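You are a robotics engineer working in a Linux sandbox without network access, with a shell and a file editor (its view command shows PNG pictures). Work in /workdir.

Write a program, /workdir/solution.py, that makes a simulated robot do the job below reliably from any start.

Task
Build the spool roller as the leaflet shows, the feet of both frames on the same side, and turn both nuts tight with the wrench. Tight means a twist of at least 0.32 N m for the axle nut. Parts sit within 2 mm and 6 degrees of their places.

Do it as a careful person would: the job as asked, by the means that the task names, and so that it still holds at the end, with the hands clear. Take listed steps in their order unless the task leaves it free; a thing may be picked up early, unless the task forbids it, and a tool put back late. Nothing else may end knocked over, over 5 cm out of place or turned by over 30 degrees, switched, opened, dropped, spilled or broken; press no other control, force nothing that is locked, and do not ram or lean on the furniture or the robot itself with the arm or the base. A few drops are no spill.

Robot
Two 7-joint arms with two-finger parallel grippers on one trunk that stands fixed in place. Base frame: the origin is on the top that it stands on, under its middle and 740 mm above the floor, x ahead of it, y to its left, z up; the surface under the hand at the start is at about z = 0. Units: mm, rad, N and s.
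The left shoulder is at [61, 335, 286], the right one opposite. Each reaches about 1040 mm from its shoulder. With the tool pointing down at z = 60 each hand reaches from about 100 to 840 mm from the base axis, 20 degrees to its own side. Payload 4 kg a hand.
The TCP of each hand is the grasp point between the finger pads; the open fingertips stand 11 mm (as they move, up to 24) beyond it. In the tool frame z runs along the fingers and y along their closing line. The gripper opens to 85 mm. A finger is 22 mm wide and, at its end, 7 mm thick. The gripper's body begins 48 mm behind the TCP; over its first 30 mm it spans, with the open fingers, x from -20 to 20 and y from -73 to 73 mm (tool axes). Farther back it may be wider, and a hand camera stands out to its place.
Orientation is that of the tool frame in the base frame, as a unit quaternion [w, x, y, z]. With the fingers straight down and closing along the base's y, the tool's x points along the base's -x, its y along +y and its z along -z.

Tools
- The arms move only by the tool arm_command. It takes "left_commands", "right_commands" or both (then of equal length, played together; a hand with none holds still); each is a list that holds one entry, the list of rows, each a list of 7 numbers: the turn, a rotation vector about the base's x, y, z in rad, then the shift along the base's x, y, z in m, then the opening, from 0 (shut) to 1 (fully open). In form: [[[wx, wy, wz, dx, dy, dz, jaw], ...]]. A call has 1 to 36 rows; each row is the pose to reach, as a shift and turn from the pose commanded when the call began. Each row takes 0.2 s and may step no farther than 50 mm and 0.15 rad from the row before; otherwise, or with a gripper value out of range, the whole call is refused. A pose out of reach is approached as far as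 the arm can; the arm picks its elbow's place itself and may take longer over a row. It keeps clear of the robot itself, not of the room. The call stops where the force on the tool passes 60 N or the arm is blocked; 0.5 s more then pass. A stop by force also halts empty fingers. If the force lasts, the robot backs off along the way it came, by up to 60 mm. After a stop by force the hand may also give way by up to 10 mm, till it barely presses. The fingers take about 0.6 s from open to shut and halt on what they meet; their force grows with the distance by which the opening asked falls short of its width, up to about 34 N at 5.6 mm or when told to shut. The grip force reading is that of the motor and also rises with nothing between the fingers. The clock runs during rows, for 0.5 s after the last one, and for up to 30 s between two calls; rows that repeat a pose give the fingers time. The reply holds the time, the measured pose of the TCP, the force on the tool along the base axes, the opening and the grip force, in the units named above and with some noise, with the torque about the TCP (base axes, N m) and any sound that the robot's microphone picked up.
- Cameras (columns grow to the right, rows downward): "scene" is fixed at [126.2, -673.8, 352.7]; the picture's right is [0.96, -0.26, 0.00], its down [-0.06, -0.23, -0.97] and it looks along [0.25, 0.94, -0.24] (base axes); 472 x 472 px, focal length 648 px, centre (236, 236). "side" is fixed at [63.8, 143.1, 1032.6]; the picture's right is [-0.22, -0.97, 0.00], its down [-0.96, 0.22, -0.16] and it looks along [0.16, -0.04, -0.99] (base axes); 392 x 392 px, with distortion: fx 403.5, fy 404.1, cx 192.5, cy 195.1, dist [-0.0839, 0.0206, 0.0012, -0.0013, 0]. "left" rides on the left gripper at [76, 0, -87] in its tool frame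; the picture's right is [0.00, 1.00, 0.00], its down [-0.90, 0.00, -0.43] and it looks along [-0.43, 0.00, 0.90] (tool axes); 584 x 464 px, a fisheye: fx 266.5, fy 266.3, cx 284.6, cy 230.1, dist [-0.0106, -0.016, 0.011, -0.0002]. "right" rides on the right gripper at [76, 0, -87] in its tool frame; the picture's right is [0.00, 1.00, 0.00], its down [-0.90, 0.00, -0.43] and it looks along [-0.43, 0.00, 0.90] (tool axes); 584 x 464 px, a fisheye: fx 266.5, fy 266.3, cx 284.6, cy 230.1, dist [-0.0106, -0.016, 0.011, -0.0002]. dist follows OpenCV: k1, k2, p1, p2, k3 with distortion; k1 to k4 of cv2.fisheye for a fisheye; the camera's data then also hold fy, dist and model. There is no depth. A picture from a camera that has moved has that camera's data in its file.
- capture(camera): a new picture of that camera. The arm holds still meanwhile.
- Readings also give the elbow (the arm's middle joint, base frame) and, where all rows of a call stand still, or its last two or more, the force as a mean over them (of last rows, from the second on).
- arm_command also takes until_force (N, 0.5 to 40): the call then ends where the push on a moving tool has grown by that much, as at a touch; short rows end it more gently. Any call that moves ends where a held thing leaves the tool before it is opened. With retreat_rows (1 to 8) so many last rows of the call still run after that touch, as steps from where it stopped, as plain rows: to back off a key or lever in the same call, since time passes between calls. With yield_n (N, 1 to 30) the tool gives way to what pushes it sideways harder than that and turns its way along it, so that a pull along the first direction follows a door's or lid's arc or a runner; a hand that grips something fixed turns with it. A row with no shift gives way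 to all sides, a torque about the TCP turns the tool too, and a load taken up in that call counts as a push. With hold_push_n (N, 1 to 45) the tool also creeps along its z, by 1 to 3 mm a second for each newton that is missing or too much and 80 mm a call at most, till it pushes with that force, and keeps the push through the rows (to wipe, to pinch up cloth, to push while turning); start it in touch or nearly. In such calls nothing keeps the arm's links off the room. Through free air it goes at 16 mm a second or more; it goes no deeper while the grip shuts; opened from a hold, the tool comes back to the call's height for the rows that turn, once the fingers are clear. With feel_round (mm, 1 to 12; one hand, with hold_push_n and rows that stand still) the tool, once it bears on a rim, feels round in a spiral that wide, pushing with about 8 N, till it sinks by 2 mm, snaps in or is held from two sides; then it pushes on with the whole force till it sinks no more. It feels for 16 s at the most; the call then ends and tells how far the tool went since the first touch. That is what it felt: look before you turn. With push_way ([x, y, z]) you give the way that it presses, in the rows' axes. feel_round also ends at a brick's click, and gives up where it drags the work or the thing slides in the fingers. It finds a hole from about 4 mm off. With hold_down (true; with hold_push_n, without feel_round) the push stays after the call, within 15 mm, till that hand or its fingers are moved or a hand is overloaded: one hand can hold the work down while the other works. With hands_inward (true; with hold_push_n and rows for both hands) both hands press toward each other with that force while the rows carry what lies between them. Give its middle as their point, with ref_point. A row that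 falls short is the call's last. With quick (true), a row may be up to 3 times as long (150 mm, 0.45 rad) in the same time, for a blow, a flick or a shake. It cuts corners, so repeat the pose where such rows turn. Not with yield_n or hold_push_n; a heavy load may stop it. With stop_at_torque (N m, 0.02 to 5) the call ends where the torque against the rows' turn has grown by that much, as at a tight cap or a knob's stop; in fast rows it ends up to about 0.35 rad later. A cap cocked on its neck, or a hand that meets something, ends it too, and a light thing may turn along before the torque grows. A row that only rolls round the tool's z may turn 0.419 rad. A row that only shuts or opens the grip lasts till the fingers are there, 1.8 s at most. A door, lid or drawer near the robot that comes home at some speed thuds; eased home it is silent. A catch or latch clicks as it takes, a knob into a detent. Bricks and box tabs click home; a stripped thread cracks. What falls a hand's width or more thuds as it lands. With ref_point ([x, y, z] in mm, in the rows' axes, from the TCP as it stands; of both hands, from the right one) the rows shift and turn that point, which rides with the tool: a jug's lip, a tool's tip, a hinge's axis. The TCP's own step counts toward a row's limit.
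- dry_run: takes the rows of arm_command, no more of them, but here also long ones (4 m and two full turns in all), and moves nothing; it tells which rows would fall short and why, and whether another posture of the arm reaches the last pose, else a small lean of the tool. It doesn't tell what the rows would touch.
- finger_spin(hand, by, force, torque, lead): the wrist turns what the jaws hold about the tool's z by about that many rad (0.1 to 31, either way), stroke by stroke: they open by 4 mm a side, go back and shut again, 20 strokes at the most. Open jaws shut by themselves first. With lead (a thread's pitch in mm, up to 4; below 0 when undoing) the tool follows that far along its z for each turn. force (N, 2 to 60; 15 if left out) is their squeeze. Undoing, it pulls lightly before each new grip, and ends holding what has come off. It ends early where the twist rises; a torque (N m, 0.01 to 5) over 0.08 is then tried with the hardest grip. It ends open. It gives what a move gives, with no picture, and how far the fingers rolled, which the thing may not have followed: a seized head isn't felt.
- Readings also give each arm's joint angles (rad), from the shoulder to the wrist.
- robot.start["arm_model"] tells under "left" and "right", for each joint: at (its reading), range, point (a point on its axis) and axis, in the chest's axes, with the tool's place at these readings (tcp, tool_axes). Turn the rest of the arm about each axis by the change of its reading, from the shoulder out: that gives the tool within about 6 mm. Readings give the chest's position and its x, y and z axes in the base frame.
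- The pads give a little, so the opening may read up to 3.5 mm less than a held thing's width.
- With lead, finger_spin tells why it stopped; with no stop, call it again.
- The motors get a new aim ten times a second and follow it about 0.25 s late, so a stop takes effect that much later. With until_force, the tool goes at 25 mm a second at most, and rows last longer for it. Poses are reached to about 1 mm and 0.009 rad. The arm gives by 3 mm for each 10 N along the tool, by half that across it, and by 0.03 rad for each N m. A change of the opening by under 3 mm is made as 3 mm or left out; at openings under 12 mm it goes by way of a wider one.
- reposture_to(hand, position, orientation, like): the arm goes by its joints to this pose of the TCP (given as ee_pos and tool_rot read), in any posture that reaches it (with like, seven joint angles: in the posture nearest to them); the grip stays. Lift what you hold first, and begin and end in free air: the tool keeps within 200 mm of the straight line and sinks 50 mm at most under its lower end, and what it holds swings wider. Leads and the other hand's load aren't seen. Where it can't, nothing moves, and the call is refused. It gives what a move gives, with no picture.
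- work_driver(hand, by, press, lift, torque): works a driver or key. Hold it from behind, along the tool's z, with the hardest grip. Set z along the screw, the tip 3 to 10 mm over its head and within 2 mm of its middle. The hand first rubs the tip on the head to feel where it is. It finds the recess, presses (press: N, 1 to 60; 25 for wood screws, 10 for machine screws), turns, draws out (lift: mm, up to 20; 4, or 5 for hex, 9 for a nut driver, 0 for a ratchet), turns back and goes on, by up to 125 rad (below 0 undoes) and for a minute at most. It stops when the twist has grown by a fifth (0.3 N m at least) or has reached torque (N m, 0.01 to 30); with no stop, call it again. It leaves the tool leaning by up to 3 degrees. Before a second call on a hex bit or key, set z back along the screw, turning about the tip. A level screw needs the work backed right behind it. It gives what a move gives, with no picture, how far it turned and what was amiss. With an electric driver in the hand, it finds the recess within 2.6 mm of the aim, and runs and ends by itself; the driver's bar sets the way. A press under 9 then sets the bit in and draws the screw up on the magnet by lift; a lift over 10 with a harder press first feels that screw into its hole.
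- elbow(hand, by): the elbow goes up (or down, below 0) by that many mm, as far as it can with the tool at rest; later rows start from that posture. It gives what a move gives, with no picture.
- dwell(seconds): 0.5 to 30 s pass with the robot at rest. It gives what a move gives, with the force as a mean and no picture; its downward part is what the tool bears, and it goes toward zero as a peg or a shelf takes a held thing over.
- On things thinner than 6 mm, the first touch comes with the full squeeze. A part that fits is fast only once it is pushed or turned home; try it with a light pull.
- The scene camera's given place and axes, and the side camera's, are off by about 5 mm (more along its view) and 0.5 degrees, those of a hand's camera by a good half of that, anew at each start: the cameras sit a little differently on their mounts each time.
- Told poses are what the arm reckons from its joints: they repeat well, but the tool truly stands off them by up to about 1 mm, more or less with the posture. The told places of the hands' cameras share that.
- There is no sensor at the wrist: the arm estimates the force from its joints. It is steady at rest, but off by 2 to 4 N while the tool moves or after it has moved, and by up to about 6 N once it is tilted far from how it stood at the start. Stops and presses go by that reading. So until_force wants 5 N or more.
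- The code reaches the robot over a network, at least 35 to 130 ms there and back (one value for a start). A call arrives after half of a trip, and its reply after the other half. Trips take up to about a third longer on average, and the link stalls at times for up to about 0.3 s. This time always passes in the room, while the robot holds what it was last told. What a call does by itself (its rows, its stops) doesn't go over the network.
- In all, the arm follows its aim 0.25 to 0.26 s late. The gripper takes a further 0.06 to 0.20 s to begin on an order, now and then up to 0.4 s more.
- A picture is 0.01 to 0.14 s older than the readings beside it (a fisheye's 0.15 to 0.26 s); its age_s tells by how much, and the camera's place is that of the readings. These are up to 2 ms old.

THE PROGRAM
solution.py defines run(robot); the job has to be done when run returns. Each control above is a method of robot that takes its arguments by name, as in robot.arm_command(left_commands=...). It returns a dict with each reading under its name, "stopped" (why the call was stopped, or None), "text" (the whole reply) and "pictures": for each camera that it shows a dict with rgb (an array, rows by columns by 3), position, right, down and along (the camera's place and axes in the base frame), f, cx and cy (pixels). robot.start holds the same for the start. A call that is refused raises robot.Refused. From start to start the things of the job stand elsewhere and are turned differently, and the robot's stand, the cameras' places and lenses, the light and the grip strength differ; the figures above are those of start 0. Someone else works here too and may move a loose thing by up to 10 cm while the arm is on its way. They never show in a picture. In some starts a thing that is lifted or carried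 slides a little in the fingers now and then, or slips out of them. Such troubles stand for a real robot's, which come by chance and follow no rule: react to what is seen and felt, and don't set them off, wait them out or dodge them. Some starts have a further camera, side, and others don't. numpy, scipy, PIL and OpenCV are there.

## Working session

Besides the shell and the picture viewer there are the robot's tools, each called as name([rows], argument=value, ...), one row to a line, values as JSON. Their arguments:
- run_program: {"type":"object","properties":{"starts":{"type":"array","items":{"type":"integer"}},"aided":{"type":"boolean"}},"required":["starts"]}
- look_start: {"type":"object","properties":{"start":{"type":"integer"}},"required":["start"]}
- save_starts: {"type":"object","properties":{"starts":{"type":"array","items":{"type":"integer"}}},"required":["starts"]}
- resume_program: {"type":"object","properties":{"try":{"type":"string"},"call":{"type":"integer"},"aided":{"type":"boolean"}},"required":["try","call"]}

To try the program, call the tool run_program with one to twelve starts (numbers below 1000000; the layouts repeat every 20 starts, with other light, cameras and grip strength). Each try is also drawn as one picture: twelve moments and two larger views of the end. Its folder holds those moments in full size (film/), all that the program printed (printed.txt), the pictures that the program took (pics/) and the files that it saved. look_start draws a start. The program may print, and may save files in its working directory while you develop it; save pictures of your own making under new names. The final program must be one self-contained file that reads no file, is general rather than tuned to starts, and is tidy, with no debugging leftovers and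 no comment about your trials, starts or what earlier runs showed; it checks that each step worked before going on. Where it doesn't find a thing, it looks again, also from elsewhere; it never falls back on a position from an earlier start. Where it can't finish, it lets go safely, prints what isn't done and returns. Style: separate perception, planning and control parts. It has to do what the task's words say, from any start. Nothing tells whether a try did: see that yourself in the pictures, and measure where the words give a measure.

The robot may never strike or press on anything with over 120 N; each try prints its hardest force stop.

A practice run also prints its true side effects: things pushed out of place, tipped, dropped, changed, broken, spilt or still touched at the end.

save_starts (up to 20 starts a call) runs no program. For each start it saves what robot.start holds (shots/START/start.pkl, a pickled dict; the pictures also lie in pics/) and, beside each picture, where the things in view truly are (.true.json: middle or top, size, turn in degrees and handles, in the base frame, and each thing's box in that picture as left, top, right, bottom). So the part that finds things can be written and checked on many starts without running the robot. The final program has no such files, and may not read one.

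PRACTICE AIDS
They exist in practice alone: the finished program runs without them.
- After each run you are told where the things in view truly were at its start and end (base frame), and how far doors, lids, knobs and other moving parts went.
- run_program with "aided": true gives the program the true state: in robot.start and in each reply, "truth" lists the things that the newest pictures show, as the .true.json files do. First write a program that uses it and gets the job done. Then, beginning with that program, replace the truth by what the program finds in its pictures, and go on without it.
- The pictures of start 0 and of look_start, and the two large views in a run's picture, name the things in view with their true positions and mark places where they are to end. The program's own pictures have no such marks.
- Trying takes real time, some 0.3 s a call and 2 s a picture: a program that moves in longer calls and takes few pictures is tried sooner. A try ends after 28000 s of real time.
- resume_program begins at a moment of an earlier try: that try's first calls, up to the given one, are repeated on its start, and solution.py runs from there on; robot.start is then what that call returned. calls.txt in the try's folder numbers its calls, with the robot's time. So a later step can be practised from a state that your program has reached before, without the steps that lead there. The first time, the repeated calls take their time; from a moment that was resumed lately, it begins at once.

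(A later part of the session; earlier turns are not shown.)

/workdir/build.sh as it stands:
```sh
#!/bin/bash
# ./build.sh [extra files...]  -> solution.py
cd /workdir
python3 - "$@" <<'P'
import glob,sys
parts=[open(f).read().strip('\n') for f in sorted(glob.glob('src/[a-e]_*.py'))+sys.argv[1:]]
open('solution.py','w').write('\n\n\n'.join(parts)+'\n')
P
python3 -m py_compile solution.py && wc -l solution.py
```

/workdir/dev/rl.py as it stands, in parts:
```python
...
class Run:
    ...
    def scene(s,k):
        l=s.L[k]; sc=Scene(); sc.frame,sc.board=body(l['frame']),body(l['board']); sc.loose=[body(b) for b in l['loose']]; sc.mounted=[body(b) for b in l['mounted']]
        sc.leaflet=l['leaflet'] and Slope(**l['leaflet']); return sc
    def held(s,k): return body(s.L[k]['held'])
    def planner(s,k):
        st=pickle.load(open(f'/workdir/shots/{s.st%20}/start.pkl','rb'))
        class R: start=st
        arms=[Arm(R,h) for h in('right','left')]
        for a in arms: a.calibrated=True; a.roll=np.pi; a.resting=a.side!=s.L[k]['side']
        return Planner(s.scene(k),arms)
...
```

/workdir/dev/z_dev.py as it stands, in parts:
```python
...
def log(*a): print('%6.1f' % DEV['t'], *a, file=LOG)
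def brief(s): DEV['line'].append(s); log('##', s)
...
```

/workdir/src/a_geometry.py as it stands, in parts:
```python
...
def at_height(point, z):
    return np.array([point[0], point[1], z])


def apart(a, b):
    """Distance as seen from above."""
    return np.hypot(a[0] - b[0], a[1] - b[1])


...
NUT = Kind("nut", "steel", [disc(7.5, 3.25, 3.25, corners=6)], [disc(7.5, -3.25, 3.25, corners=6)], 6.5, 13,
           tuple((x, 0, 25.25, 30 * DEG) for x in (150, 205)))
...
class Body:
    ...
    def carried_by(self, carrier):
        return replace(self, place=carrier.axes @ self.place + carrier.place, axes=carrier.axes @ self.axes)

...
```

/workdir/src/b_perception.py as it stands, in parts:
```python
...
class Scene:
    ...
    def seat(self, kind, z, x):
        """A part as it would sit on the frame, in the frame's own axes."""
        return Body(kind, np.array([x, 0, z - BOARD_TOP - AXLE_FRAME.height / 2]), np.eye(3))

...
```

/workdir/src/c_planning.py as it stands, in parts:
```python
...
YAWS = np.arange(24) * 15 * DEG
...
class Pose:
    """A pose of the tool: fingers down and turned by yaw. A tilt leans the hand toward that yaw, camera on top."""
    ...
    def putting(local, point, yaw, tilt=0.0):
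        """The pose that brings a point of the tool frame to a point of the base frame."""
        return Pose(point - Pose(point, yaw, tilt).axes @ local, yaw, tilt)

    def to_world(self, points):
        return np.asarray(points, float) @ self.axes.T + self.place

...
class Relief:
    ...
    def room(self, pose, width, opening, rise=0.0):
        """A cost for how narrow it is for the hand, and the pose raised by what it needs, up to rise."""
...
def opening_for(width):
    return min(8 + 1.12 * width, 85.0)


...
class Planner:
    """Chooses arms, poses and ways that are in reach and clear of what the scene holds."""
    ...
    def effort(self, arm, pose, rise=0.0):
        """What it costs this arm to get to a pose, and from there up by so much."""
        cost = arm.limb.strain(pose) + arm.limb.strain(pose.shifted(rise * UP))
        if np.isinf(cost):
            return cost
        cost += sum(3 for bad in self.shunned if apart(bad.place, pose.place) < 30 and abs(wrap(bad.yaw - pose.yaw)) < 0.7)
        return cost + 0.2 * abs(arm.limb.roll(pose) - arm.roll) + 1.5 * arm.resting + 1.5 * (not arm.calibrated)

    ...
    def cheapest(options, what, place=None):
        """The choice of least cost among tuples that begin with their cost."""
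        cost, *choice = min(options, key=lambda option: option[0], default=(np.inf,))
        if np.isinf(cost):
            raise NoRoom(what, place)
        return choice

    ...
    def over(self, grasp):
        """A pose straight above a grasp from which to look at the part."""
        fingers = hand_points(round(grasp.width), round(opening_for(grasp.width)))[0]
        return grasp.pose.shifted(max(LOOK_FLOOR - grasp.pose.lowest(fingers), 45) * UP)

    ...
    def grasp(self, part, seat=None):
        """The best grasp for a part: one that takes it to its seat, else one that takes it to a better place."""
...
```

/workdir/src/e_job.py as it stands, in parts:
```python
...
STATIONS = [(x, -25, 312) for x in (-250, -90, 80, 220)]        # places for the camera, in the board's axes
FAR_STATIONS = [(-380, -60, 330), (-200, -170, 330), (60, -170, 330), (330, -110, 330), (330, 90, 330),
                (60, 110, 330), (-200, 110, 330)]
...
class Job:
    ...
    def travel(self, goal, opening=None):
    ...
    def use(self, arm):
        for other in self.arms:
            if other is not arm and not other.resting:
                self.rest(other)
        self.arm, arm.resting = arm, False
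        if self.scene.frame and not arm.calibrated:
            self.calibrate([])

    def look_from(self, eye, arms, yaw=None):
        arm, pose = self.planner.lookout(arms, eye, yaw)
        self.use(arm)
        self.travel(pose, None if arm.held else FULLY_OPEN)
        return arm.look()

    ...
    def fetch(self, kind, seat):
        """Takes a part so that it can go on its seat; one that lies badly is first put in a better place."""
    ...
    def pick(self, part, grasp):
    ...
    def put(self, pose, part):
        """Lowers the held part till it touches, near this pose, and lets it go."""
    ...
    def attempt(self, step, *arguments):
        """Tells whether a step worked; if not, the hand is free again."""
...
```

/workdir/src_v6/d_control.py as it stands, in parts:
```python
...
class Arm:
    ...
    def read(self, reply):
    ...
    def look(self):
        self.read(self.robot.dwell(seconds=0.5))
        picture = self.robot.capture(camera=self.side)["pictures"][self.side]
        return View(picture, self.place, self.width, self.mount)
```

```bash
cd /workdir; sed -n 330,630p src/e_job.py
```

```text
    def clear_axle(self):
        arm = self.arm
        arm.rise(max(TRAVEL_FLOOR - arm.pose.lowest(hand_points(0, round(arm.width))[0]), 0), 25)

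    def reach_over(self, arm, goal, opening):
        """Brings the fingertips over an axle, straight above a pose."""
        self.use(arm)
        self.travel(goal.shifted((TRAVEL_FLOOR - goal.lowest(hand_points(0, round(opening))[0])) * UP), opening)

    def run_down(self, seat, height):
        """Spins a nut down from so high till it is snug."""
        part = seat.carried_by(self.scene.frame)
        for _ in range(5):
            arm, goal = self.planner.spinning(part.place + (height - 1.2) * UP)
            self.reach_over(arm, goal, opening_for(NUT.width))
            arm.touch(goal, 10, 0)
            snug = arm.spin_down(2 * np.pi * max(height, 0) / THREAD_PITCH + 4)
            self.leave_push()
            height = self.feel_top(seat)
            if height is None:
                raise Trouble("the nut is not on its thread")
            if snug and height < FELT_SEATED + 0.5:
                return
        raise Trouble("the nut does not go down to the frame")

    def push(self, goal, force, height):
        """Pushes a part from so high down to a hard stop at this pose; tells how far above that it stayed."""
        height = self.arm.press(goal, force, height)
        if height > 1 and force == PUSH_FORCE:      # a tight fit: go on from a load that is already there
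            self.arm.nudge(-6 * UP)
            height = self.arm.press(goal, force, height)
        return height

    def push_home(self, seat, height):
        """Pushes a part down with the fingertips astride the axle; tells how far above its seat it was felt to stay."""
        part = seat.carried_by(self.scene.frame)
        opening, top = PUSH_OPENINGS[seat.kind], part.place + part.kind.height / 2 * UP
        force = PUSH_FORCE if seat.kind is BEARING else 15
        short = max(LOWEST_OVER_AXLE - finger_reach(opening) - top[2], 0)       # by which an upright hand falls short
        if not short or height > short + 25:
            arm, goal = self.planner.pushing(top + short * UP, opening, 0)
            tip = goal.shifted((AXLE_TIP - top[2] - short) * UP)
            proud = top[2] + height - AXLE_TIP
            self.reach_over(arm, goal, 0 if proud > -3 else opening)
            if proud > -3:      # shut fingers bring it level with the tip
                self.push(tip, force, proud)
                arm.go(tip.shifted(4 * UP))
                arm.grip(opening)
                height -= proud
            arm.go(tip.shifted(2.5 * UP))
            height = short + (arm.press(goal, force, height - short, False) if short else self.push(goal, force, height))
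            self.leave_push()
        if short and height <= short + 25:
            arm, goal = self.planner.pushing(top, opening, PUSH_TILT)
            self.reach_over(arm, goal, opening + 12)
            arm.go(goal.shifted((height + 14) * UP))
            arm.grip(opening)
            height = self.push(goal, force, height)
            self.leave_push()
        return height

    def leave_push(self):
        """The fingers open first: under load they may have folded in on the axle."""
        self.arm.grip(min(self.arm.width + 12, FULLY_OPEN))
        self.clear_axle()

    def centre_roller(self, seat):
        """Pinches the top of a roller from two sides, which sets it straight round its axle."""
        top = at_height(seat.carried_by(self.scene.frame).place, 86)
        for yaw in self.scene.frame.yaw + np.array([45, 135]) * DEG:
            arm, goal = self.planner.pinching(top, ROLLER.width, yaw)
            self.reach_over(arm, goal, ROLLER.width + 16)
            arm.touch(goal, 10, 0)
            arm.grip(0)
            arm.release()
            self.clear_axle()

    def send_home(self, seat, height):
        """Gets a part that is on the axle, so high over its seat, down onto it."""
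        if seat.kind is NUT:
            self.run_down(seat, height)
        elif seat.kind in (BEARING, ROLLER) or height > SEATED:
            height = self.push_home(seat, height)
            if FELT_SEATED < height < 9 and seat.kind in (BEARING, ROLLER) and seat.place[2] > 40:
                self.centre_roller(seat)
                height = self.push_home(seat, height)
            if not -2.5 < height < FELT_SEATED:
                raise Trouble(f"the {seat.kind.name} is not down on its seat")

    def mount(self, seat):
        """Gets one part onto its seat, whatever comes between."""
        height = None
        for _ in range(TRIES):
            if height is None:
                if not self.attempt(self.fetch, seat.kind, seat):
                    continue
                started = self.attempt(self.thread_on, seat)
                height = self.inspect(seat)
                if height is None and started and seat.kind is BEARING:     # it may sit askew on the tip
                    self.attempt(self.push_home, seat, AXLE_TIP + BEARING.height - seat.carried_by(self.scene.frame).place[2])
                    height = self.inspect(seat)
            if height is not None:
                if self.attempt(self.send_home, seat, height):
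                    self.scene.mounted.append(seat)
                    return
                height = self.inspect(seat)
        raise Trouble(f"a {seat.kind.name} could not be mounted")

    def attempt(self, step, *arguments):
        """Tells whether a step worked; if not, the hand is free again."""
        try:
            step(*arguments)
            return True
        except Trouble as trouble:
            self.recover(trouble)
            return False

    def recover(self, trouble):
        print(f"Trying again: {trouble}.")
        for _ in range(3):
            try:
                self.free_hand()
                if isinstance(trouble, NoRoom) and trouble.place is not None:
                    self.make_room(trouble.place)
                return
            except Trouble as further:
                print(f"Trying again: {further}.")
        raise trouble

    def free_hand(self):
        if self.arm.held:
            self.lay_down()
        else:
            self.arm.release()
            self.clear_axle()

    # ---------------------------------------------------------------- tightening

    @staticmethod
    def jaw_seat(nut):
        """The spanner with its jaw on a nut."""
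        return replace(nut, kind=SPANNER, place=nut.place + JAW_LIFT * UP)

    def jaw_pose(self, nut, back, aside=0.0):
        """The pose that has the jaw so far short of a nut, and open along the nut's x."""
        held, tilt = self.arm.held, self.grasp.pose.tilt
        yaw = nut.yaw - held.carried_by(Pose(nut.place, 0, tilt)).yaw
        return Pose.putting(held.place, nut.to_world([-back, aside, JAW_LIFT]), yaw, tilt)

    def look_at_jaw(self):
        """A view, the spanner as it shows there, and whether it does."""
        arm = self.arm
        view = arm.look()
        seen = spanner_in_hand(self.grasp.held, view)
        arm.held = seen or arm.held
        return view, arm.held.carried_by(view.hand[0]), seen is not None

    def line_up(self, seat):
        """Holds the jaw over the way onto a nut, square to its flats; gives the side frame and, in its axes, the nut."""
        scene = self.scene
        for _ in range(8):
            on = self.planner.seating(self.grasp, self.jaw_seat(seat).carried_by(scene.frame))
            approach = self.grasp.held.carried_by(on).yaw
            self.travel(self.sunk(on.shifted(-JAW_CLEAR * way(approach)), AXLE_TIP - TRAVEL_FLOOR - SAG[SPANNER]))
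            view, jaw, shown = self.look_at_jaw()
            if not shown or np.linalg.norm(self.arm.held.place - self.grasp.held.place) > 4.5:
                self.planner.shunned += [on] * (not shown)
                raise Trouble("the spanner has moved in the fingers")
            if not scene.refit_frame(view, [jaw]):
                self.find_frame_again()
                continue
            nut, top = nut_on_frame(seat.carried_by(scene.frame), view, [jaw]), scene.follow_top(view, [jaw])
            if nut is None or top.score < 0.45:
                self.planner.shunned.append(on)
                continue
            askew = wrap(nut.yaw - approach, FLAT)
            seat.axes = turn_z(nut.yaw - scene.frame.yaw)
            if abs(askew) < 5 * DEG:
                return top, replace(nut, axes=turn_z(approach + askew)).within(top)
        raise Trouble("the nut's flats could not be made out")

    def follow_nut(self, top, nut, back):
        """The side frame as it is seen now, and whether the nut on it is so far out in front of the jaw."""
        view, jaw, shown = self.look_at_jaw()
        top = self.scene.follow_top(view, [jaw], top)
        miss = jaw.to_local(nut.carried_by(top).place) - [back, 0, -JAW_LIFT]
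        return top, top.score > 0.4 and np.all(abs(miss) < [2.2, 2.2 if shown else 4.5, 3.2])

    def slide_on(self, top, nut, aside):
        """Slides the jaw onto a nut, watching that the work is not pushed away instead; tells whether it went on."""
        arm = self.arm
        arm.go(self.jaw_pose(nut.carried_by(top), JAW_CLEAR), 6)
        top, _ = self.follow_nut(top, nut, JAW_CLEAR)
        stations = {back: self.jaw_pose(nut.carried_by(top), back, aside) for back in (17, 11, 6, JAW_ON)}
        arm.go(stations.pop(17))
        for back, pose in stations.items():
            arm.follow(line(arm.aimed, pose, 1.4), until_force=10)
            if not self.follow_nut(top, nut, back)[1]:
                self.planner.shunned.append(pose)
                return False
        return True

    def stroke(self, top, nut):
        """Pulls the spanner till the nut is tight or the stroke ends, and eases off; tells whether it is tight."""
        arm, start, pivot, step = self.arm, self.arm.aimed, nut.carried_by(top).place, 0.025
        room, _ = self.planner.pull(self.grasp, start, pivot, self.planner.relief(axle=pivot))
        unloaded = arm.twist_at(start) / 2 + PRY * arm.width        # the twist that is felt at rest is half chance
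        seen, tight = top, False
        for count, angle in enumerate(np.arange(step, max(room, 0.3 * STROKE), step)):
            load = arm.twist_at(start.turned(-angle, pivot)) + PRY * arm.width - unloaded
            if load > TIGHT or count % 4 == 3:
                seen, on_nut = self.follow_nut(seen, nut, JAW_ON)
                dragged = wrap(top.yaw - seen.yaw) > 4 * DEG        # the board takes no more twist than this
                tight = on_nut and load > TIGHT * (0.7 if dragged else 1)
                if load > TIGHT or dragged or not on_nut:
                    break
        arm.move([start.turned(0.05 + 0.07 * load - angle, pivot)])     # into the middle of the jaw's play
        return tight

    def draw_off(self, top, nut):
        """Draws the jaw off the nut. While a twist is left it clings and the work comes along: then it is eased anew."""
        arm, eased, pivot = self.arm, self.arm.aimed, nut.carried_by(top).place
        out = -way(arm.held.carried_by(eased).yaw)
        top, _ = self.follow_nut(top, nut, JAW_ON)
        farthest = max(pivot @ out, nut.carried_by(top).place @ out) + 2
        for further in np.array([0, 2, -2, 4, -4, 1]) * DEG:
            start = eased.turned(further, pivot)
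            arm.move(line(arm.aimed, start, 2))
            for by in (3.5, 7.5, 12.5, JAW_CLEAR):
                arm.move(line(arm.aimed, start.shifted(by * out), 2))
                top, _ = self.follow_nut(top, nut, JAW_ON + by)
                if nut.carried_by(top).place @ out > farthest:
                    break
            else:
                return
        arm.move(line(arm.aimed, eased.shifted(JAW_CLEAR * out), 2))

    def tighten(self, seat):
        """Turns a nut with the spanner's jaw, stroke by stroke, till it is tight."""
        for aside in (0, 0.5, -0.5) * 4:
            top, nut = self.line_up(seat)
            tight = self.slide_on(top, nut, aside) and self.stroke(top, nut)
            self.tight += [seat] * bool(tight)
            self.draw_off(top, nut)
            if tight:
                return
        raise Trouble("the nut did not get tight")

    def tighten_both(self):
        """Tightens the nuts that are not tight yet, and sees to it that the spanner is put away."""
        nuts = [part for part in self.scene.mounted if part.kind is NUT and part not in self.tight]
        if nuts:
            self.fetch(SPANNER, self.jaw_seat(nuts[0]))
        elif not self.scene.parts(SPANNER):
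            self.take(SPANNER, self.arm.place)
        for nut in nuts:
            self.tighten(nut)
        if self.arm.held:
            self.lay_down()

    # ---------------------------------------------------------------- all of it

    def build(self):
        if not any(self.attempt(self.survey, arm) for arm in self.arms * 2):
            raise Trouble("the kit could not be surveyed")
        for kind, z, places in STEPS:
            for x in places:
                self.mount(self.scene.seat(kind, z, x))
        if not any(self.attempt(self.tighten_both) for _ in range(TRIES)):
            raise Trouble("the work with the spanner could not be finished")

    def withdraw(self):
        """Lets go of what the hand still holds and takes the arms out of the way."""
        for _ in range(3):
            try:
                if self.arm.held:
                    self.lay_down()
                for arm in self.arms:
                    if not arm.resting:
                        self.rest(arm)
                return
            except (Trouble, self.arm.robot.Refused) as trouble:
                print(f"While withdrawing: {trouble}.")


def run(robot):
    job = Job(robot)
    try:
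        job.build()
        print("The spool roller is built and both nuts are tight.")
    except (Trouble, robot.Refused) as trouble:
        print(f"Not done: {trouble}.")
    job.withdraw()
```

```bash
cd /workdir; cp -r src src_v7; cat dev/s1.py; echo ------; cat dev/mkres.py; echo ------; cat dev/rl.py; echo -----; cat dev/t65.py; echo ----; cat dev/ds.py
```

```text
def survey_pics(job, at, tag):
    log('PICS', tag, at)
    for eye in sorted(map(job.station, STATIONS + FAR_STATIONS), key=lambda e: apart(e, at))[:4]:
        with contextlib.suppress(NoRoom): job.look_from(eye, [job.arm], job.scene.board.yaw + np.pi / 2)
def place_at(job, point):
    arm = job.arm
    opts = []
    for yaw in YAWS:
        pose = Pose.putting(arm.held.place, point, yaw)
        opts.append((job.planner.effort(arm, pose, 100) + job.planner.relief().room(pose, 13, 23, 3)[0], pose))
    pose = Planner.cheapest(opts, 'put')[0]
    part = arm.held.carried_by(pose)
    job.put(pose, part); return part
def scenario(job):
    sc = job.scene; seat = sc.seat(NUT, 119.25, 50)
    job.fetch(NUT, seat); brief('GOT')
    part = place_at(job, at_height(sc.frame.to_world([15, -5, 0]), 119.25))
    survey_pics(job, part.place, 'frame')
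    g = job.planner.grasp(part); job.travel(job.planner.over(g), opening_for(13)); job.arm.look(); job.pick(part, g)
    part = place_at(job, at_height(sc.board.to_world([120, -135, 0]), 3.25))
    survey_pics(job, part.place, 'table')
    g = job.planner.grasp(part); job.travel(job.planner.over(g), opening_for(13)); job.arm.look(); job.pick(part, g)
    part = place_at(job, at_height(sc.board.to_world([200, 135, 0]), 3.25))
    survey_pics(job, part.place, 'table')
    g = job.planner.grasp(part); job.travel(job.planner.over(g), opening_for(13)); job.arm.look()
------
"""mkres.py RUN look_index scenario.py -> builds solution.py that restores the job's state and runs scenario(job)"""
import pickle,sys,base64,subprocess,numpy as np
name,k,scen=sys.argv[1],int(sys.argv[2]),sys.argv[3]
L=pickle.load(open(f'/workdir/runs/{name}/looks.pkl','rb')); st=int(name.split('start')[1])
s0=pickle.load(open(f'/workdir/shots/{st%20}/start.pkl','rb'))
def plain(x):
    if isinstance(x,np.ndarray): return 'np.array(%r)'%x.tolist()
    if isinstance(x,np.generic): return repr(x.item())
    if isinstance(x,dict): return '{'+','.join('%r:%s'%(a,plain(b)) for a,b in x.items())+'}'
    if isinstance(x,(list,tuple)): return '['+','.join(map(plain,x))+']'
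    return repr(x)
l=L[k]; S={q:l[q] for q in('frame','board','loose','mounted','leaflet','side')}
S['mounts']={m['side']:m['mount'] for m in L[:k+1]}; S['arm_model']=s0['arm_model']; S['chest']=s0['chest position']
open('/workdir/dev/z_res.py','w').write('STATE='+plain(S)+'''
KINDS={k.name:k for k in (AXLE_FRAME,SIDE_FRAME,SPACER,ROLLER,BEARING,NUT,SPANNER,BOARD)}
def _body(s): return s and Body(KINDS[s[0]],s[1].copy(),s[2].copy(),s[3])
class Proxy:
    def __init__(s,r):
        s.r=r; s.start=dict(r.dwell(seconds=0.5)); s.start['pictures']={h:r.capture(camera=h)['pictures'][h] for h in('right','left')}
        s.start['arm_model']=STATE['arm_model']; s.start['chest position']=STATE['chest']
    def __getattr__(s,n): return getattr(s.r,n)
def _run(robot):
    job=Job(Proxy(robot)); sc=job.scene
    sc.frame,sc.board=_body(STATE['frame']),_body(STATE['board']); sc.loose=[_body(b) for b in STATE['loose']]; sc.mounted=[_body(b) for b in STATE['mounted']]
    sc.leaflet=STATE['leaflet'] and Slope(**STATE['leaflet'])
    sc.emptied=[h for k in (BEARING,NUT,SPACER,SIDE_FRAME,SPANNER) for h in k.holders if all(apart(sc.holder(k,h).place,b.place)>5 for b in sc.parts(k))]
    for a in job.arms:
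        a.resting=a.side!=STATE['side']
        if a.side==STATE['side']: job.arm=a
        if a.side in STATE['mounts']: a.mount.__dict__.update(STATE['mounts'][a.side]); a.calibrated=True
    scenario(job)
'''+open(scen).read())
print(subprocess.run('./build.sh dev/z_dev.py dev/z_res.py',shell=True,cwd='/workdir',capture_output=True,text=True).stdout)
------
"""reload looks of a real run"""
from ds import *
S=globals(); src(S,'a-e')
KINDS={k.name:k for k in (AXLE_FRAME,SIDE_FRAME,SPACER,ROLLER,BEARING,NUT,SPANNER,BOARD)}
def body(s): return s and Body(KINDS[s[0]],s[1].copy(),s[2].copy(),s[3])
class Run:
    def __init__(s,name):
        s.d='/workdir/runs/'+name; s.L=pickle.load(open(s.d+'/looks.pkl','rb')); s.st=int(name.split('start')[1])
        fs=sorted(glob.glob(s.d+'/pics/*.png'),key=lambda f:int(os.path.basename(f).split('_')[0])); s.fs=[f for f in fs if not os.path.basename(f).startswith('000_')]
    def view(s,k):
        l=s.L[k]; m=Mount.__new__(Mount); m.__dict__.update(l['mount'])
        return View(dict(l['pic'],rgb=cv2.imread(s.fs[k])[...,::-1].copy()),l['tcp'],l['w'],m)
    def scene(s,k):
        l=s.L[k]; sc=Scene(); sc.frame,sc.board=body(l['frame']),body(l['board']); sc.loose=[body(b) for b in l['loose']]; sc.mounted=[body(b) for b in l['mounted']]
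        sc.leaflet=l['leaflet'] and Slope(**l['leaflet']); return sc
    def held(s,k): return body(s.L[k]['held'])
    def planner(s,k):
        st=pickle.load(open(f'/workdir/shots/{s.st%20}/start.pkl','rb'))
        class R: start=st
        arms=[Arm(R,h) for h in('right','left')]
        for a in arms: a.calibrated=True; a.roll=np.pi; a.resting=a.side!=s.L[k]['side']
        return Planner(s.scene(k),arms)
    def truth(s,k,name): return [t for t in s.L[k]['truth'] if name in t['name']]
-----
from rl import *
def show(name,ks,tag=''):
    R=Run(name)
    for k in ks(R):
        v=R.view(k); sc=R.scene(k)
        if sc.frame is None: continue
        nuts=[b.place.round(0) for b in sc.loose if b.kind is NUT]
        sc.loose=[b for b in sc.loose if b.kind is not NUT or b.place[2]>22]
        f=sc.search(NUT,[v],sc.bodies())
        if f or tag: print(name[-3:],k,R.L[k]['why'][:18],nuts if tag else '',[(b.place.round(1),'up' if b.upright else 'edge%.0f'%(heading(b.axes[:,2])/DEG%180),round(float(b.score),2)) for b in f],flush=True)
if sys.argv[1]=='a':
    for n,t0,t1 in (('017_start188',756,775),('017_start195',589,640),('017_start198',715,742),('017_start199',820,935)):
        show(n,lambda R:[k for k,l in enumerate(R.L) if t0<l['t']<t1],'x')
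    for n in ('017_start191','017_start195'):
        show(n,lambda R:[k for k,l in enumerate(R.L) if any(b[0]=='nut' and b[1][2]<22 for b in l['loose']) and 'take' in l['why']],'x')
else:
    for st in range(176,200):
        show('01%d_start%d'%(6+(st>187),st),lambda R:[k for k,l in enumerate(R.L) if ('look_from' in l['why'] or 'take' in l['why']) and k>6 and l['t']<560 and (k%3==0 or 'look_from' in l['why'])])
----
import json,glob,pickle,sys,os,numpy as np,cv2
sys.path.insert(0,'/workdir/dev')
from cam import load
np.set_printoptions(precision=2,suppress=True,linewidth=200)
def src(g,parts='ab'):
    for f in sorted(glob.glob('/workdir/src/[%s]_*.py'%parts)): exec(compile(open(f).read(),f,'exec'),g)
def views008(S,st,run='008'):
    d=f'/workdir/runs/{run}_start{st}'
    caps=[json.loads(l) for l in open(d+'/caps.jsonl')]
    fs=sorted(glob.glob(d+'/pics/*_right.png'))[1:]
    m=S['Mount'](load(fs[0]),np.array(caps[0]['p']),np.array(caps[0]['R']))
    V=[S['View'](load(f),c['p'],c['w'],m) for c,f in zip(caps,fs)]
    tr={}
    if os.path.exists(d+'/truth.pkl'):
        for t in pickle.load(open(d+'/truth.pkl','rb')):
            for x in (t or []): tr[(x['name'],tuple(x['centre']))]=x
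    return m,V,list(tr.values())
def draw(S,view,bodies,scale=3,others=(),crop=None):
    im=cv2.resize(view.rgb[...,::-1].copy(),None,fx=scale,fy=scale,interpolation=cv2.INTER_CUBIC)
    for b in bodies:
        e=S['find_edges'](b,view,[o for o in others if o is not b],2)
        for p,q,s in zip(view.project(b.to_world(e.points)),e.found,e.strength):
            cv2.circle(im,tuple(np.round((p+.5)*scale-.5).astype(int)),1,(0,0,255) if s>.5 else (0,0,0),-1)
    if crop is not None:
        c=((view.project(np.array(crop[0],float))+.5)*scale).astype(int); h=crop[1]
        im=cv2.copyMakeBorder(im,h,h,h,h,0)[max(c[1],0):max(c[1],0)+2*h,max(c[0],0):max(c[0],0)+2*h]
        if im.shape[:2]!=(2*h,2*h): im=np.zeros((2*h,2*h,3),np.uint8)
    return im
def tile(ims,cols,out):
    ims=list(ims)
    while len(ims)%cols: ims.append(ims[0]*0)
    cv2.imwrite(out,np.vstack([np.hstack(ims[i:i+cols]) for i in range(0,len(ims),cols)]))
```

```bash
cd /workdir; cat dev/z_dev.py; ls runs | tail -20; nproc; free -g
```

```text
# ---- development hooks
import os, sys, pickle, time, traceback
np.set_printoptions(precision=2, suppress=True, linewidth=250)
START = int(os.getcwd().split('start')[-1].split('_')[0]) if 'start' in os.getcwd() else 0
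DEV = dict(t=0, job=None, truth=[], looks=[], line=[], recov=0, calls=0)
LOG = open('log.txt', 'w', buffering=1)
def log(*a): print('%6.1f' % DEV['t'], *a, file=LOG)
def brief(s): DEV['line'].append(s); log('##', s)
def chain():
    f, out = sys._getframe(2), []
    while f and len(out) < 4:
        n = f.f_code.co_name
        if n not in ('follow', 'move', 'play', 'w', '<listcomp>') and not n.startswith('_'): out.append(n)
        f = f.f_back
    return '<'.join(out)
class Abort(Exception): pass
T0 = time.time(); WALL = 150 * 60
_read, _play = Arm.read, Arm.play
def _pl(self, rows, **o):
    DEV['aim'] = self.aim + rows[-1][1]; _play(self, rows, **o)
Arm.play = _pl
def _r(self, reply):
    DEV['t'] = reply.get('t', 0); DEV['calls'] += 1; _read(self, reply); p = self.pose; DEV['reply'] = reply
    extra = [l for l in reply.get('text', '').split('\n') if l and not l.startswith(('t:', 'left_', 'right_', 'chest', 'stopped', 'truth', 'head pan')) and 'joints allow' not in l]
    log(self.side[0], chain(), self.place, 'y%.1f t%.1f r%.0f' % (p.yaw / DEG, p.tilt / DEG, self.roll / DEG), 'd', np.round(self.place - DEV.get('aim', self.place), 1), 'F', self.force, 'T', self.torque, 'w', self.width, 'q %.1f %.1f %.1f' % tuple(self.joints[:3]), (self.stopped or '')[:90], extra or '', 'W%.0f' % (time.time() - T0))
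    if time.time() - T0 > WALL: raise Abort()
Arm.read = _r
def snap(b): return b and (b.kind.name, b.place.copy(), b.axes.copy(), b.score)
def _look(self):
    self.read(self.robot.dwell(seconds=0.5)); r = self.robot.capture(camera=self.side); pic = r['pictures'][self.side]
    tr = r.get('truth') or []; DEV['truth'] = tr['things'] if isinstance(tr, dict) else tr; sc = DEV['job'].scene
    DEV['looks'].append(dict(side=self.side, t=DEV['t'], why=chain(), tcp=self.place, w=self.width, pic={k: v for k, v in pic.items() if k != 'rgb'}, mount=dict(self.mount.__dict__),
        frame=snap(sc.frame), board=snap(sc.board), loose=[snap(b) for b in sc.loose], mounted=[snap(b) for b in sc.mounted], held=snap(self.held), truth=DEV['truth'], leaflet=sc.leaflet and sc.leaflet.__dict__))
    pickle.dump(DEV['looks'], open('looks.pkl', 'wb')); log('look', len(DEV['looks']) - 1)
    return View(pic, self.place, self.width, self.mount)
Arm.look = _look
TN = {'spacer': 'axle spacer', 'roller': 'flanged roller', 'bearing': 'skate bearing', 'nut': 'axle nut', 'side frame': 'side frame', 'spanner': 'spanner', 'axle frame': 'axle frame'}
def vs(b):
    c = b.to_world([*on_handle([76.5, 0]), 0] if b.kind is SPANNER else [0, -9 if b.kind in (SIDE_FRAME, AXLE_FRAME) else 0, 52 * (b.kind is AXLE_FRAME)])
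    T = [t for t in DEV['truth'] if t['name'] == TN[b.kind.name]]
    t = min(T, key=lambda t: np.linalg.norm(c - t['centre']), default=None)
    return f'{b.kind.name} {b.place} {"up" if b.upright else "lying"} s{b.score:.2f}' + (f' truth-est {t["centre"] - c} tilt {t["tilt"]}' if t else '')
def wrapm(cls, name, after):
    f = getattr(cls, name)
    def w(self, *a, **k):
        r = f(self, *a, **k); after(self, r, *a); return r
    setattr(cls, name, w)
wrapm(Scene, 'look_again', lambda s, r, p, v: log('look_again', r and vs(r), r and 'moved %.1f' % apart(r.place, p.place)) or ((r is None or apart(r.place, p.place) > 6) and brief('MOVED(%s)' % (r and round(apart(r.place, p.place))))))
wrapm(Scene, 'refit_frame', lambda s, r, *a: log('refit', r, vs(s.frame), 'yaw %.2f' % (s.frame.yaw / DEG)) or (r or brief('NOFRAME')))
wrapm(Scene, 'in_hand', lambda s, r, h, v: log('in_hand', h.place, '->', r.place, 'yaw%.1f' % (r.yaw / DEG), vs(r.carried_by(v.hand[0]))) or (np.linalg.norm(r.place - h.place) > 1.5 and brief('HAND%.1f' % np.linalg.norm(r.place - h.place))))
wrapm(Scene, 'height_over', lambda s, r, seat, v: log('height', vs(replace(seat.carried_by(s.frame)))) or brief('h-' if r is None else 'h%.1f' % r))
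wrapm(Job, 'survey', lambda s, r, a: [log('part', vs(b)) for b in s.scene.loose] and log(s.scene.leaflet) or brief('found%d%s' % (len(s.scene.loose), '' if s.scene.leaflet else ' NOLEAFLET')))
wrapm(Job, 'calibrate', lambda s, r, v: log('mount', s.arm.mount.place, turn_vector(s.arm.mount.told_axes.T @ s.arm.mount.axes) / DEG))
wrapm(Job, 'feel_for', lambda s, r, g, below: brief('PROBE-') if r is None else apart(r.place, g.place) > 0.1 and brief('PROBE%.1f' % apart(r.place, g.place)))
wrapm(Job, 'push_home', lambda s, r, *a: brief('f%.1f' % r))
wrapm(Job, 'feel_tip', lambda s, r, g: log('feel_tip %.2f' % (r.place[2] - g.place[2])))
wrapm(Job, 'feel_top', lambda s, r, *a: brief('n-' if r is None else 'n%.1f' % r))
wrapm(Arm, 'spin_down', lambda s, r, a: log('spin', a, DEV['reply']['text'][:400].split('\n')[0], '|', s.stopped) or brief('spin%.0f%s' % (a, 'S' if r else '')))
def facts(tag):
    log('FACTS', tag, ' '.join('%s%s y%.0f t%.0f' % (t['name'].split()[-1 if 'nut' in t['name'] else 0], np.array(t['centre']), t['yaw'], t['tilt']) for t in DEV['truth'] if t['name'] in ('axle nut', 'spanner', 'axle frame', 'side frame')))
wrapm(Job, 'stroke', lambda s, r, *a: brief('%s%.2f' % ('TIGHT' if r else 'flat', DEV.pop('peak', 0))))
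def _tw(s, r, pose):
    DEV['peak'] = max(DEV.get('peak', 0), r); log('TWIST %.2f = T %.2f lag %.3f' % (r, s.torque[2], wrap(s.pose.yaw - s.aimed.yaw)), 'yaw %.1f' % (s.pose.yaw / DEG))
wrapm(Arm, 'twist_at', _tw)
def _lu(s, r, seat):
    top, nut = r; n = nut.carried_by(top); log('LINE_UP top', top.place, '%.1f s%.2f' % (top.yaw / DEG, top.score), 'nut', n.place, '%.1f' % (n.yaw / DEG), 'held', s.arm.held.place); facts('line_up')
wrapm(Job, 'line_up', _lu)
def _fn(s, r, top0, nut, back):
    top = r[0]; jaw = s.arm.held.carried_by(s.arm.pose)
    log('FOLLOW back', back, r[1], 'top', top.place, '%.1f s%.2f' % (top.yaw / DEG, top.score), 'miss', jaw.to_local(nut.carried_by(top).place) - [back, 0, -JAW_LIFT], 'jaw', jaw.place, '%.1f' % (jaw.yaw / DEG)); facts('follow')
wrapm(Job, 'follow_nut', _fn)
wrapm(Job, 'slide_on', lambda s, r, *a: r or brief('OFF'))
_nof = nut_on_frame
def nut_on_frame(nut, view, others):
    r = _nof(nut, view, others); log('nut_on_frame', r and (r.place, round(r.yaw / DEG, 1))); r or brief('NONUT'); return r
_sih = spanner_in_hand
def spanner_in_hand(h, v):
    r = _sih(h, v); log('spanner_in_hand', h.place, '->', r and (r.place - h.place, round(r.score, 2))); r or brief('NOJAW'); return r
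_do = Job.draw_off
def _d(s, *a):
    n = len(DEV['looks']); _do(s, *a); n = len(DEV['looks']) - n; log('DRAWN', n); n > 5 and brief('CLING%d' % n)
Job.draw_off = _d
wrapm(Arm, 'square_shoulder', lambda s, r: brief('SQUARE%.1f' % s.swivel))
wrapm(Job, 'rest', lambda s, r, a: log('rested', a.side, a.joints, 'swivel %.2f' % a.swivel))
wrapm(Job, 'centre_roller', lambda s, r, *a: brief('CENTRE'))
wrapm(Arm, 'press', lambda s, r, *a: log('press ended %.2f' % r))
_pick = Job.pick
def _p(self, part, g):
    brief(f'|{g.arm.side[0]}{part.kind.name[:4]}{"" if g.direct else "*"}' + (f'/{g.pose.tilt / DEG:.0f}' if g.pose.tilt else '')); log('grasp', g.pose, g.held.place, g.cost); _pick(self, part, g)
Job.pick = _p
_recover = Job.recover
def _rec(self, trouble):
    brief(f'[{trouble}]'); DEV['recov'] += 1
    if DEV['recov'] > MAX_RECOV: raise Abort()
    _recover(self, trouble)
Job.recover = _rec
_init = Job.__init__
def _i(self, robot): DEV['job'] = self; _init(self, robot)
Job.__init__ = _i
MAX_RECOV = 9
_run, _print = run, print
def print(*a, **k): _print(*a, **k) if k else log('PRINT', *a) or (a[0].startswith('Trying') or brief(a[0][:70]))
def run(robot):
    t0 = time.time()
    try: _run(robot)
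    except Abort: brief('ABORT')
    except Exception: brief(traceback.format_exc()[-700:])
    _print(' '.join(DEV['line']), 't=%.0f wall=%.0f' % (DEV['t'], time.time() - t0))
016_start181
016_start182
016_start183
016_start184
016_start185
016_start186
016_start187
017_start188
017_start189
017_start190
017_start191
017_start192
017_start193
017_start194
017_start195
017_start196
017_start197
017_start198
017_start199
018_start199
2
               total        used        free      shared  buff/cache   available
Mem:               3           0           3           0           0           3
Swap:              0           0           0
```

```bash
cd /workdir; cat > dev/s2.py <<'E'
def survey_pics(job, at, tag):
    log('PICS', tag, at)
    for eye in sorted(map(job.station, STATIONS + FAR_STATIONS), key=lambda e: apart(e, at))[:4]:
        with contextlib.suppress(NoRoom): job.look_from(eye, [job.arm], job.scene.board.yaw + np.pi / 2)
def place_at(job, points):
    arm = job.arm
    relief = job.planner.relief()
    for point in points:
        opts = []
        for yaw in YAWS:
            pose = Pose.putting(arm.held.place, point, yaw)
            opts.append((job.planner.effort(arm, pose, 130) + relief.room(pose, 13, 23, 3)[0], pose))
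        log('try', point, min(o[0] for o in opts))
        if min(o[0] for o in opts) < 6: break
    pose = Planner.cheapest(opts, 'put')[0]
    part = arm.held.carried_by(pose)
    job.put(pose, part); return part
def scenario(job):
    sc = job.scene; seat = sc.seat(NUT, 119.25, 50)
    job.fetch(NUT, seat); brief('GOT')
    for spots in ([(x, -140) for x in (250, 200, 300, -100, -200, -250)], [(x, y) for y in (135, 150) for x in (200, 260, 120, 300, -200)] + [(335, 0)]):
        part = place_at(job, [at_height(sc.board.to_world([x, y, 0]), 3.25) for x, y in spots])
        survey_pics(job, part.place, 'table')
        g = job.planner.grasp(part); job.use(g.arm); job.travel(job.planner.over(g), opening_for(13)); job.arm.look(); job.pick(part, g)
E
python3 dev/mkres.py 017_start199 53 dev/s2.py
```

```text
2321 solution.py
```

resume_program(try="017_start199", call=412)

```text
start 199: the program ran to its end; ended at 860 s after 16 calls; force stops 0; side effects: none; picture: runs/019_start199/film.png
truly, at the start (base frame, mm): axle spacer middle [185.0, 249.0, 4.0], turned 171.0 degrees; axle spacer middle [259.0, 134.0, 18.0], turned 87.0 degrees; skate bearing middle [290.0, 278.0, 23.0], turned -90.0 degrees; skate bearing middle [290.0, 228.0, 23.0], turned -90.0 degrees; flanged roller middle [411.0, 93.0, 48.0], turned 0.0 degrees; axle spacer middle [206.0, -6.0, 18.0], turned 40.0 degrees; axle spacer middle [190.0, 99.0, 6.0], turned -90.0 degrees; skate bearing middle [290.0, 178.0, 23.0], turned -90.0 degrees; skate bearing middle [290.0, 128.0, 23.0], turned -90.0 degrees; flanged roller middle [408.0, 191.0, 48.0], turned 175.0 degrees; side frame middle [371.0, -190.0, 28.0], turned -90.0 degrees; axle nut middle [305.0, -140.0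, 25.0], turned -90.0 degrees; axle nut middle [305.0, -195.0, 25.0], turned -90.0 degrees; roller leaflet middle [554.0, 7.0, 133.0], turned -89.0 degrees; axle frame middle [296.0, 10.0, 70.0], turned -90.0 degrees; roller kit board middle [305.0, 10.0, 13.0], turned -90.0 degrees
truly, at the end (base frame, mm): skate bearing middle [306.0, -40.0, 96.0], turned -119.0 degrees; skate bearing middle [305.0, 60.0, 96.0], turned 94.0 degrees; flanged roller middle [305.0, 60.0, 65.0], turned 0.0 degrees; axle spacer middle [306.0, -40.0, 26.0], turned 30.0 degrees; axle spacer middle [305.0, 60.0, 104.0], turned -104.0 degrees; flanged roller middle [306.0, -40.0, 65.0], turned 176.0 degrees; side frame middle [296.0, 10.0, 111.0], turned -90.0 degrees; axle nut middle [305.0, 60.0, 120.0], turned 65.0 degrees; axle nut middle [373.0, 125.0, 21.0], turned -30.0 degrees; axle frame middle [296.0, 10.0, 70.0], turned -90.0 degrees; roller kit board middle [305.0, 10.0, 13.0], turned -90.0 degrees; roller leaflet middle [554.0, 7.0, 133.0], turned -89.0 degrees; spanner middle [237.0, -185.0, 28.0], turned -90.0 degrees
|rnut* st + line(fast[-1] if fast else start, goal, 1.6), until_force=force)
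           ~~~~~~~~~~~^^^^^^^^^^^^^^^^^^^^^^^^^^^^^^^^^^^^^^^^^^^^^^^^^^^^^^^^^^^^^^^^^^^^^^^^
  File "solution.py", line 1454, in follow
    self.play([rows[0] * k / lead_in for k in range(1, lead_in)] + rows, **options)
    ~~~~~~~~~^^^^^^^^^^^^^^^^^^^^^^^^^^^^^^^^^^^^^^^^^^^^^^^^^^^^^^^^^^^^^^^^^^^^^^
  File "solution.py", line 2189, in _pl
    DEV['aim'] = self.aim + rows[-1][1]; _play(self, rows, **o)
                                         ~~~~~^^^^^^^^^^^^^^^^^
  File "solution.py", line 1446, in play
    raise Trouble(f"the {name} slipped out of the fingers")
<run_path>.Trouble: the nut slipped out of the fingers
 t=860 wall=65
```

```bash
cd /workdir; cut -c1-260 runs/019_start199/log.txt | tail -40
```

```text
 826.9 r run<<module> [306.  -38.9 164.2] y-75.0 t0.0 r227 d [0. 0. 0.] F [-0.4  1.1 -1.2] T [-0.25 -0.12 -0.27] w 22.7 q 0.6 0.4 -0.3   W6
 826.9 l run<<module> [332.7 523.9 519.9] y-144.8 t0.0 r174 d [0. 0. 0.] F [ 0.1 -0.4  1. ] T [-0.01 -0.05 -0.1 ] w 85.1 q -0.0 0.1 0.7   W6
 830.7 r travel<look_from<look_for<fetch [357.1 -69.3 225.2] y0.0 t0.0 r305 d [ 0.3 -0.6  0.2] F [ 1.  -0.9 -0.8] T [ 0.05  0.25 -0.02] w 85.1 q 0.2 0.4 -0.6   W10
 831.8 r look_from<look_for<fetch<scenario [357.1 -69.2 225.2] y0.0 t0.0 r305 d [ 0.3 -0.5  0.2] F [ 1.1 -0.6 -0.8] T [ 0.    0.26 -0.01] w 85.1 q 0.2 0.4 -0.6   W11
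 831.8 look 0
 838.2 r travel<take<fetch<scenario [ 367.  -115.9  184.1] y-159.7 t-0.2 r166 d [ 0.   0.4 -0.5] F [-0.1  0.3 -0.3] T [-0.07  0.    0.07] w 15.2 q 0.6 0.3 0.0   W19
 841.8 r travel<take<fetch<scenario [ 369.7 -140.   120.4] y-239.7 t0.2 r99 d [ 0.3 -0.5  0. ] F [ 1.2  0.3 -0.9] T [-0.11  0.25 -0.04] w 15.2 q 0.8 0.4 0.3   W23
 842.8 r take<fetch<scenario<run [ 369.8 -139.9  120.7] y-239.7 t0.1 r99 d [ 0.4 -0.4  0.3] F [ 1.2  0.2 -0.8] T [-0.1   0.23 -0.03] w 15.2 q 0.8 0.4 0.3   W24
 842.8 look 1
 842.8 look_again nut [ 373.9  -147.31   20.5 ] lying s0.71 moved 0.1
 842.8 ## |rnut*
 842.8 grasp Pose(place=array([ 369.36, -139.54,   39.85]), yaw=np.float64(2.0997343599085365), tilt=np.float64(0.0)) [ 9.    0.   19.35] 11.132614542674867
 845.0 r go<pick<take<fetch [ 369.8 -138.7  120.5] y-239.7 t0.1 r99 d [ 0.4  0.8 -0.2] F [ 1.1  0.7 -0.4] T [-0.06  0.17 -0.11] w 15.2 q 0.8 0.4 0.3   W28
 849.2 r touch<pick<take<fetch [ 369.6 -139.7   39.2] y-239.7 t0.2 r104 d [ 0.2 -0.2 -0.7] F [ 0.1  0.2 -1.2] T [0.02 0.03 0.02] w 15.2 q 0.7 0.6 0.2   W32
 850.1 r nudge<grip<pick<take [ 369.7 -139.6   39.4] y-239.7 t0.1 r104 d [ 0.3 -0.1 -0.5] F [ 0.4  0.3 -0.9] T [0.03 0.04 0.01] w 6.4 q 0.7 0.6 0.2   W38
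 851.5 r go<rise<pick<take [ 369.6 -139.    55.5] y-239.7 t0.1 r103 d [0.2 0.5 0.1] F [ 0.2 -0.4 -1.2] T [ 0.08  0.07 -0.19] w 6.4 q 0.7 0.6 0.2   W48
 856.1 r travel<put<lay_down<fetch [348.4 139.8 121.3] y-209.9 t-0.1 r96 d [-0.  -0.6 -0.5] F [ 0.2  1.  -1.9] T [-0.15 -0.04 -0.08] w 6.4 q 1.1 0.7 0.1   W57
 859.5 r touch<put<lay_down<fetch [348.2 140.5  50.5] y-209.9 t-0.1 r97 d [-0.2  0.1 12.7] F [ 0.5  0.2 -1.9] T [0.01 0.06 0.03] w 0.0 q 1.1 0.8 0.1 stopped in row 15 (right hand): the held thing left the tool; the commanded pose is now th  W69
 859.5 ## st + line(fast[-1] if fast else start, goal, 1.6), until_force=force)
           ~~~~~~~~~~~^^^^^^^^^^^^^^^^^^^^^^^^^^^^^^^^^^^^^^^^^^^^^^^^^^^^^^^^^^^^^^^^^^^^^^^^
  File "solution.py", line 1454, in follow
    self.play([rows[0] * k / lead_in for k in range(1, lead_in)] + rows, **options)
    ~~~~~~~~~^^^^^^^^^^^^^^^^^^^^^^^^^^^^^^^^^^^^^^^^^^^^^^^^^^^^^^^^^^^^^^^^^^^^^^
  File "solution.py", line 2189, in _pl
    DEV['aim'] = self.aim + rows[-1][1]; _play(self, rows, **o)
                                         ~~~~~^^^^^^^^^^^^^^^^^
  File "solution.py", line 1446, in play
    raise Trouble(f"the {name} slipped out of the fingers")
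<run_path>.Trouble: the nut slipped out of the fingers
```

```bash
cd /workdir; python3 - <<'E'
s=open('dev/s2.py').read()
s=s.replace("    job.fetch(NUT, seat); brief('GOT')","    any(job.attempt(job.fetch, NUT, seat) for _ in range(5)); brief('GOT')")
open('dev/s2.py','w').write(s)
E
python3 dev/mkres.py 017_start199 53 dev/s2.py
```

```text
2321 solution.py
```

resume_program(try="017_start199", call=412)

```text
start 199: the program ran to its end; ended at 994 s after 86 calls; force stops 0; side effects: sr nut2 is still touched; picture: runs/020_start199/film.png
truly, at the start (base frame, mm): axle spacer middle [185.0, 249.0, 4.0], turned 171.0 degrees; axle spacer middle [259.0, 134.0, 18.0], turned 87.0 degrees; skate bearing middle [290.0, 278.0, 23.0], turned -90.0 degrees; skate bearing middle [290.0, 228.0, 23.0], turned -90.0 degrees; flanged roller middle [411.0, 93.0, 48.0], turned 0.0 degrees; axle spacer middle [206.0, -6.0, 18.0], turned 40.0 degrees; axle spacer middle [190.0, 99.0, 6.0], turned -90.0 degrees; skate bearing middle [290.0, 178.0, 23.0], turned -90.0 degrees; skate bearing middle [290.0, 128.0, 23.0], turned -90.0 degrees; flanged roller middle [408.0, 191.0, 48.0], turned 175.0 degrees; side frame middle [371.0, -190.0, 28.0], turned -90.0 degrees; axle nut middle [305.0, -140.0, 25.0], turned -90.0 degrees; axle nut middle [305.0, -195.0, 25.0], turned -90.0 degrees; roller leaflet middle [554.0, 7.0, 133.0], turned -89.0 degrees; axle frame middle [296.0, 10.0, 70.0], turned -90.0 degrees; roller kit board middle [305.0, 10.0, 13.0], turned -90.0 degrees
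truly, at the end (base frame, mm): skate bearing middle [306.0, -40.0, 96.0], turned -119.0 degrees; flanged roller middle [305.0, 60.0, 65.0], turned 0.0 degrees; flanged roller middle [306.0, -40.0, 65.0], turned 176.0 degrees; side frame middle [296.0, 10.0, 111.0], turned -90.0 degrees; axle nut middle [305.0, 60.0, 120.0], turned 65.0 degrees; axle nut middle [440.0, -189.0, 20.0], turned 75.0 degrees; spanner middle [237.0, -185.0, 28.0], turned -90.0 degrees; roller leaflet middle [554.0, 7.0, 133.0], turned -89.0 degrees; roller kit board middle [305.0, 10.0, 13.0], turned -90.0 degrees; axle frame middle [296.0, 10.0, 70.0], turned -90.0 degrees; teal t-shirt middle [292.0, -483.0, 44.0], its own corners (two of the hem, then the upper outer ends) [[300.0, -577.0, 3.0], [273.0, -473.0, 2.0], [421.0, -564.0, 12.0], [233.0, -552.0, 1.0]], the middle of its top edge [325.0, -373.0, 5.0], 12% lying open
|rnut* |rnut* |rnut GOT |rnut |rnut t=994 wall=269
```

```bash
cd /workdir; grep -n "PICS\|try\|look \|##" runs/020_start199/log.txt | cut -c1-200; ls runs/020_start199/pics
```

```text
5: 831.8 look 0
9: 842.6 look 1
11: 842.6 ## |rnut*
24: 871.8 look 2
26: 871.8 ## |rnut*
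39: 899.3 look 3
41: 899.3 ## |rnut
47: 907.7 ## GOT
48: 907.7 try [ 165.85 -238.77    3.25] inf
49: 907.7 try [ 165.82 -188.77    3.25] inf
50: 907.7 try [ 165.88 -288.77    3.25] inf
51: 907.7 try [165.67 111.23   3.25] 0.11913669712646542
56: 919.1 PICS table [165.67 111.23   3.25]
60: 928.7 look 4
63: 932.2 look 5
66: 935.7 look 6
69: 939.9 look 7
72: 944.6 look 8
73: 944.6 ## |rnut
79: 952.7 try [ 440.82 -188.62    3.25] 0.7245042170711975
84: 964.7 PICS table [ 440.82 -188.62    3.25]
88: 970.3 look 9
91: 974.5 look 10
94: 978.2 look 11
97: 981.5 look 12
100: 985.2 look 13
101: 985.2 ## |rnut
466_right.json
466_right.png
467_left.json
467_left.png
470_right.json
470_right.png
474_right.json
474_right.png
487_right.json
487_right.png
499_right.json
499_right.png
512_right.json
512_right.png
515_right.json
515_right.png
518_right.json
518_right.png
521_right.json
521_right.png
524_right.json
524_right.png
537_right.json
537_right.png
540_right.json
540_right.png
543_right.json
543_right.png
546_right.json
546_right.png
549_right.json
549_right.png
```

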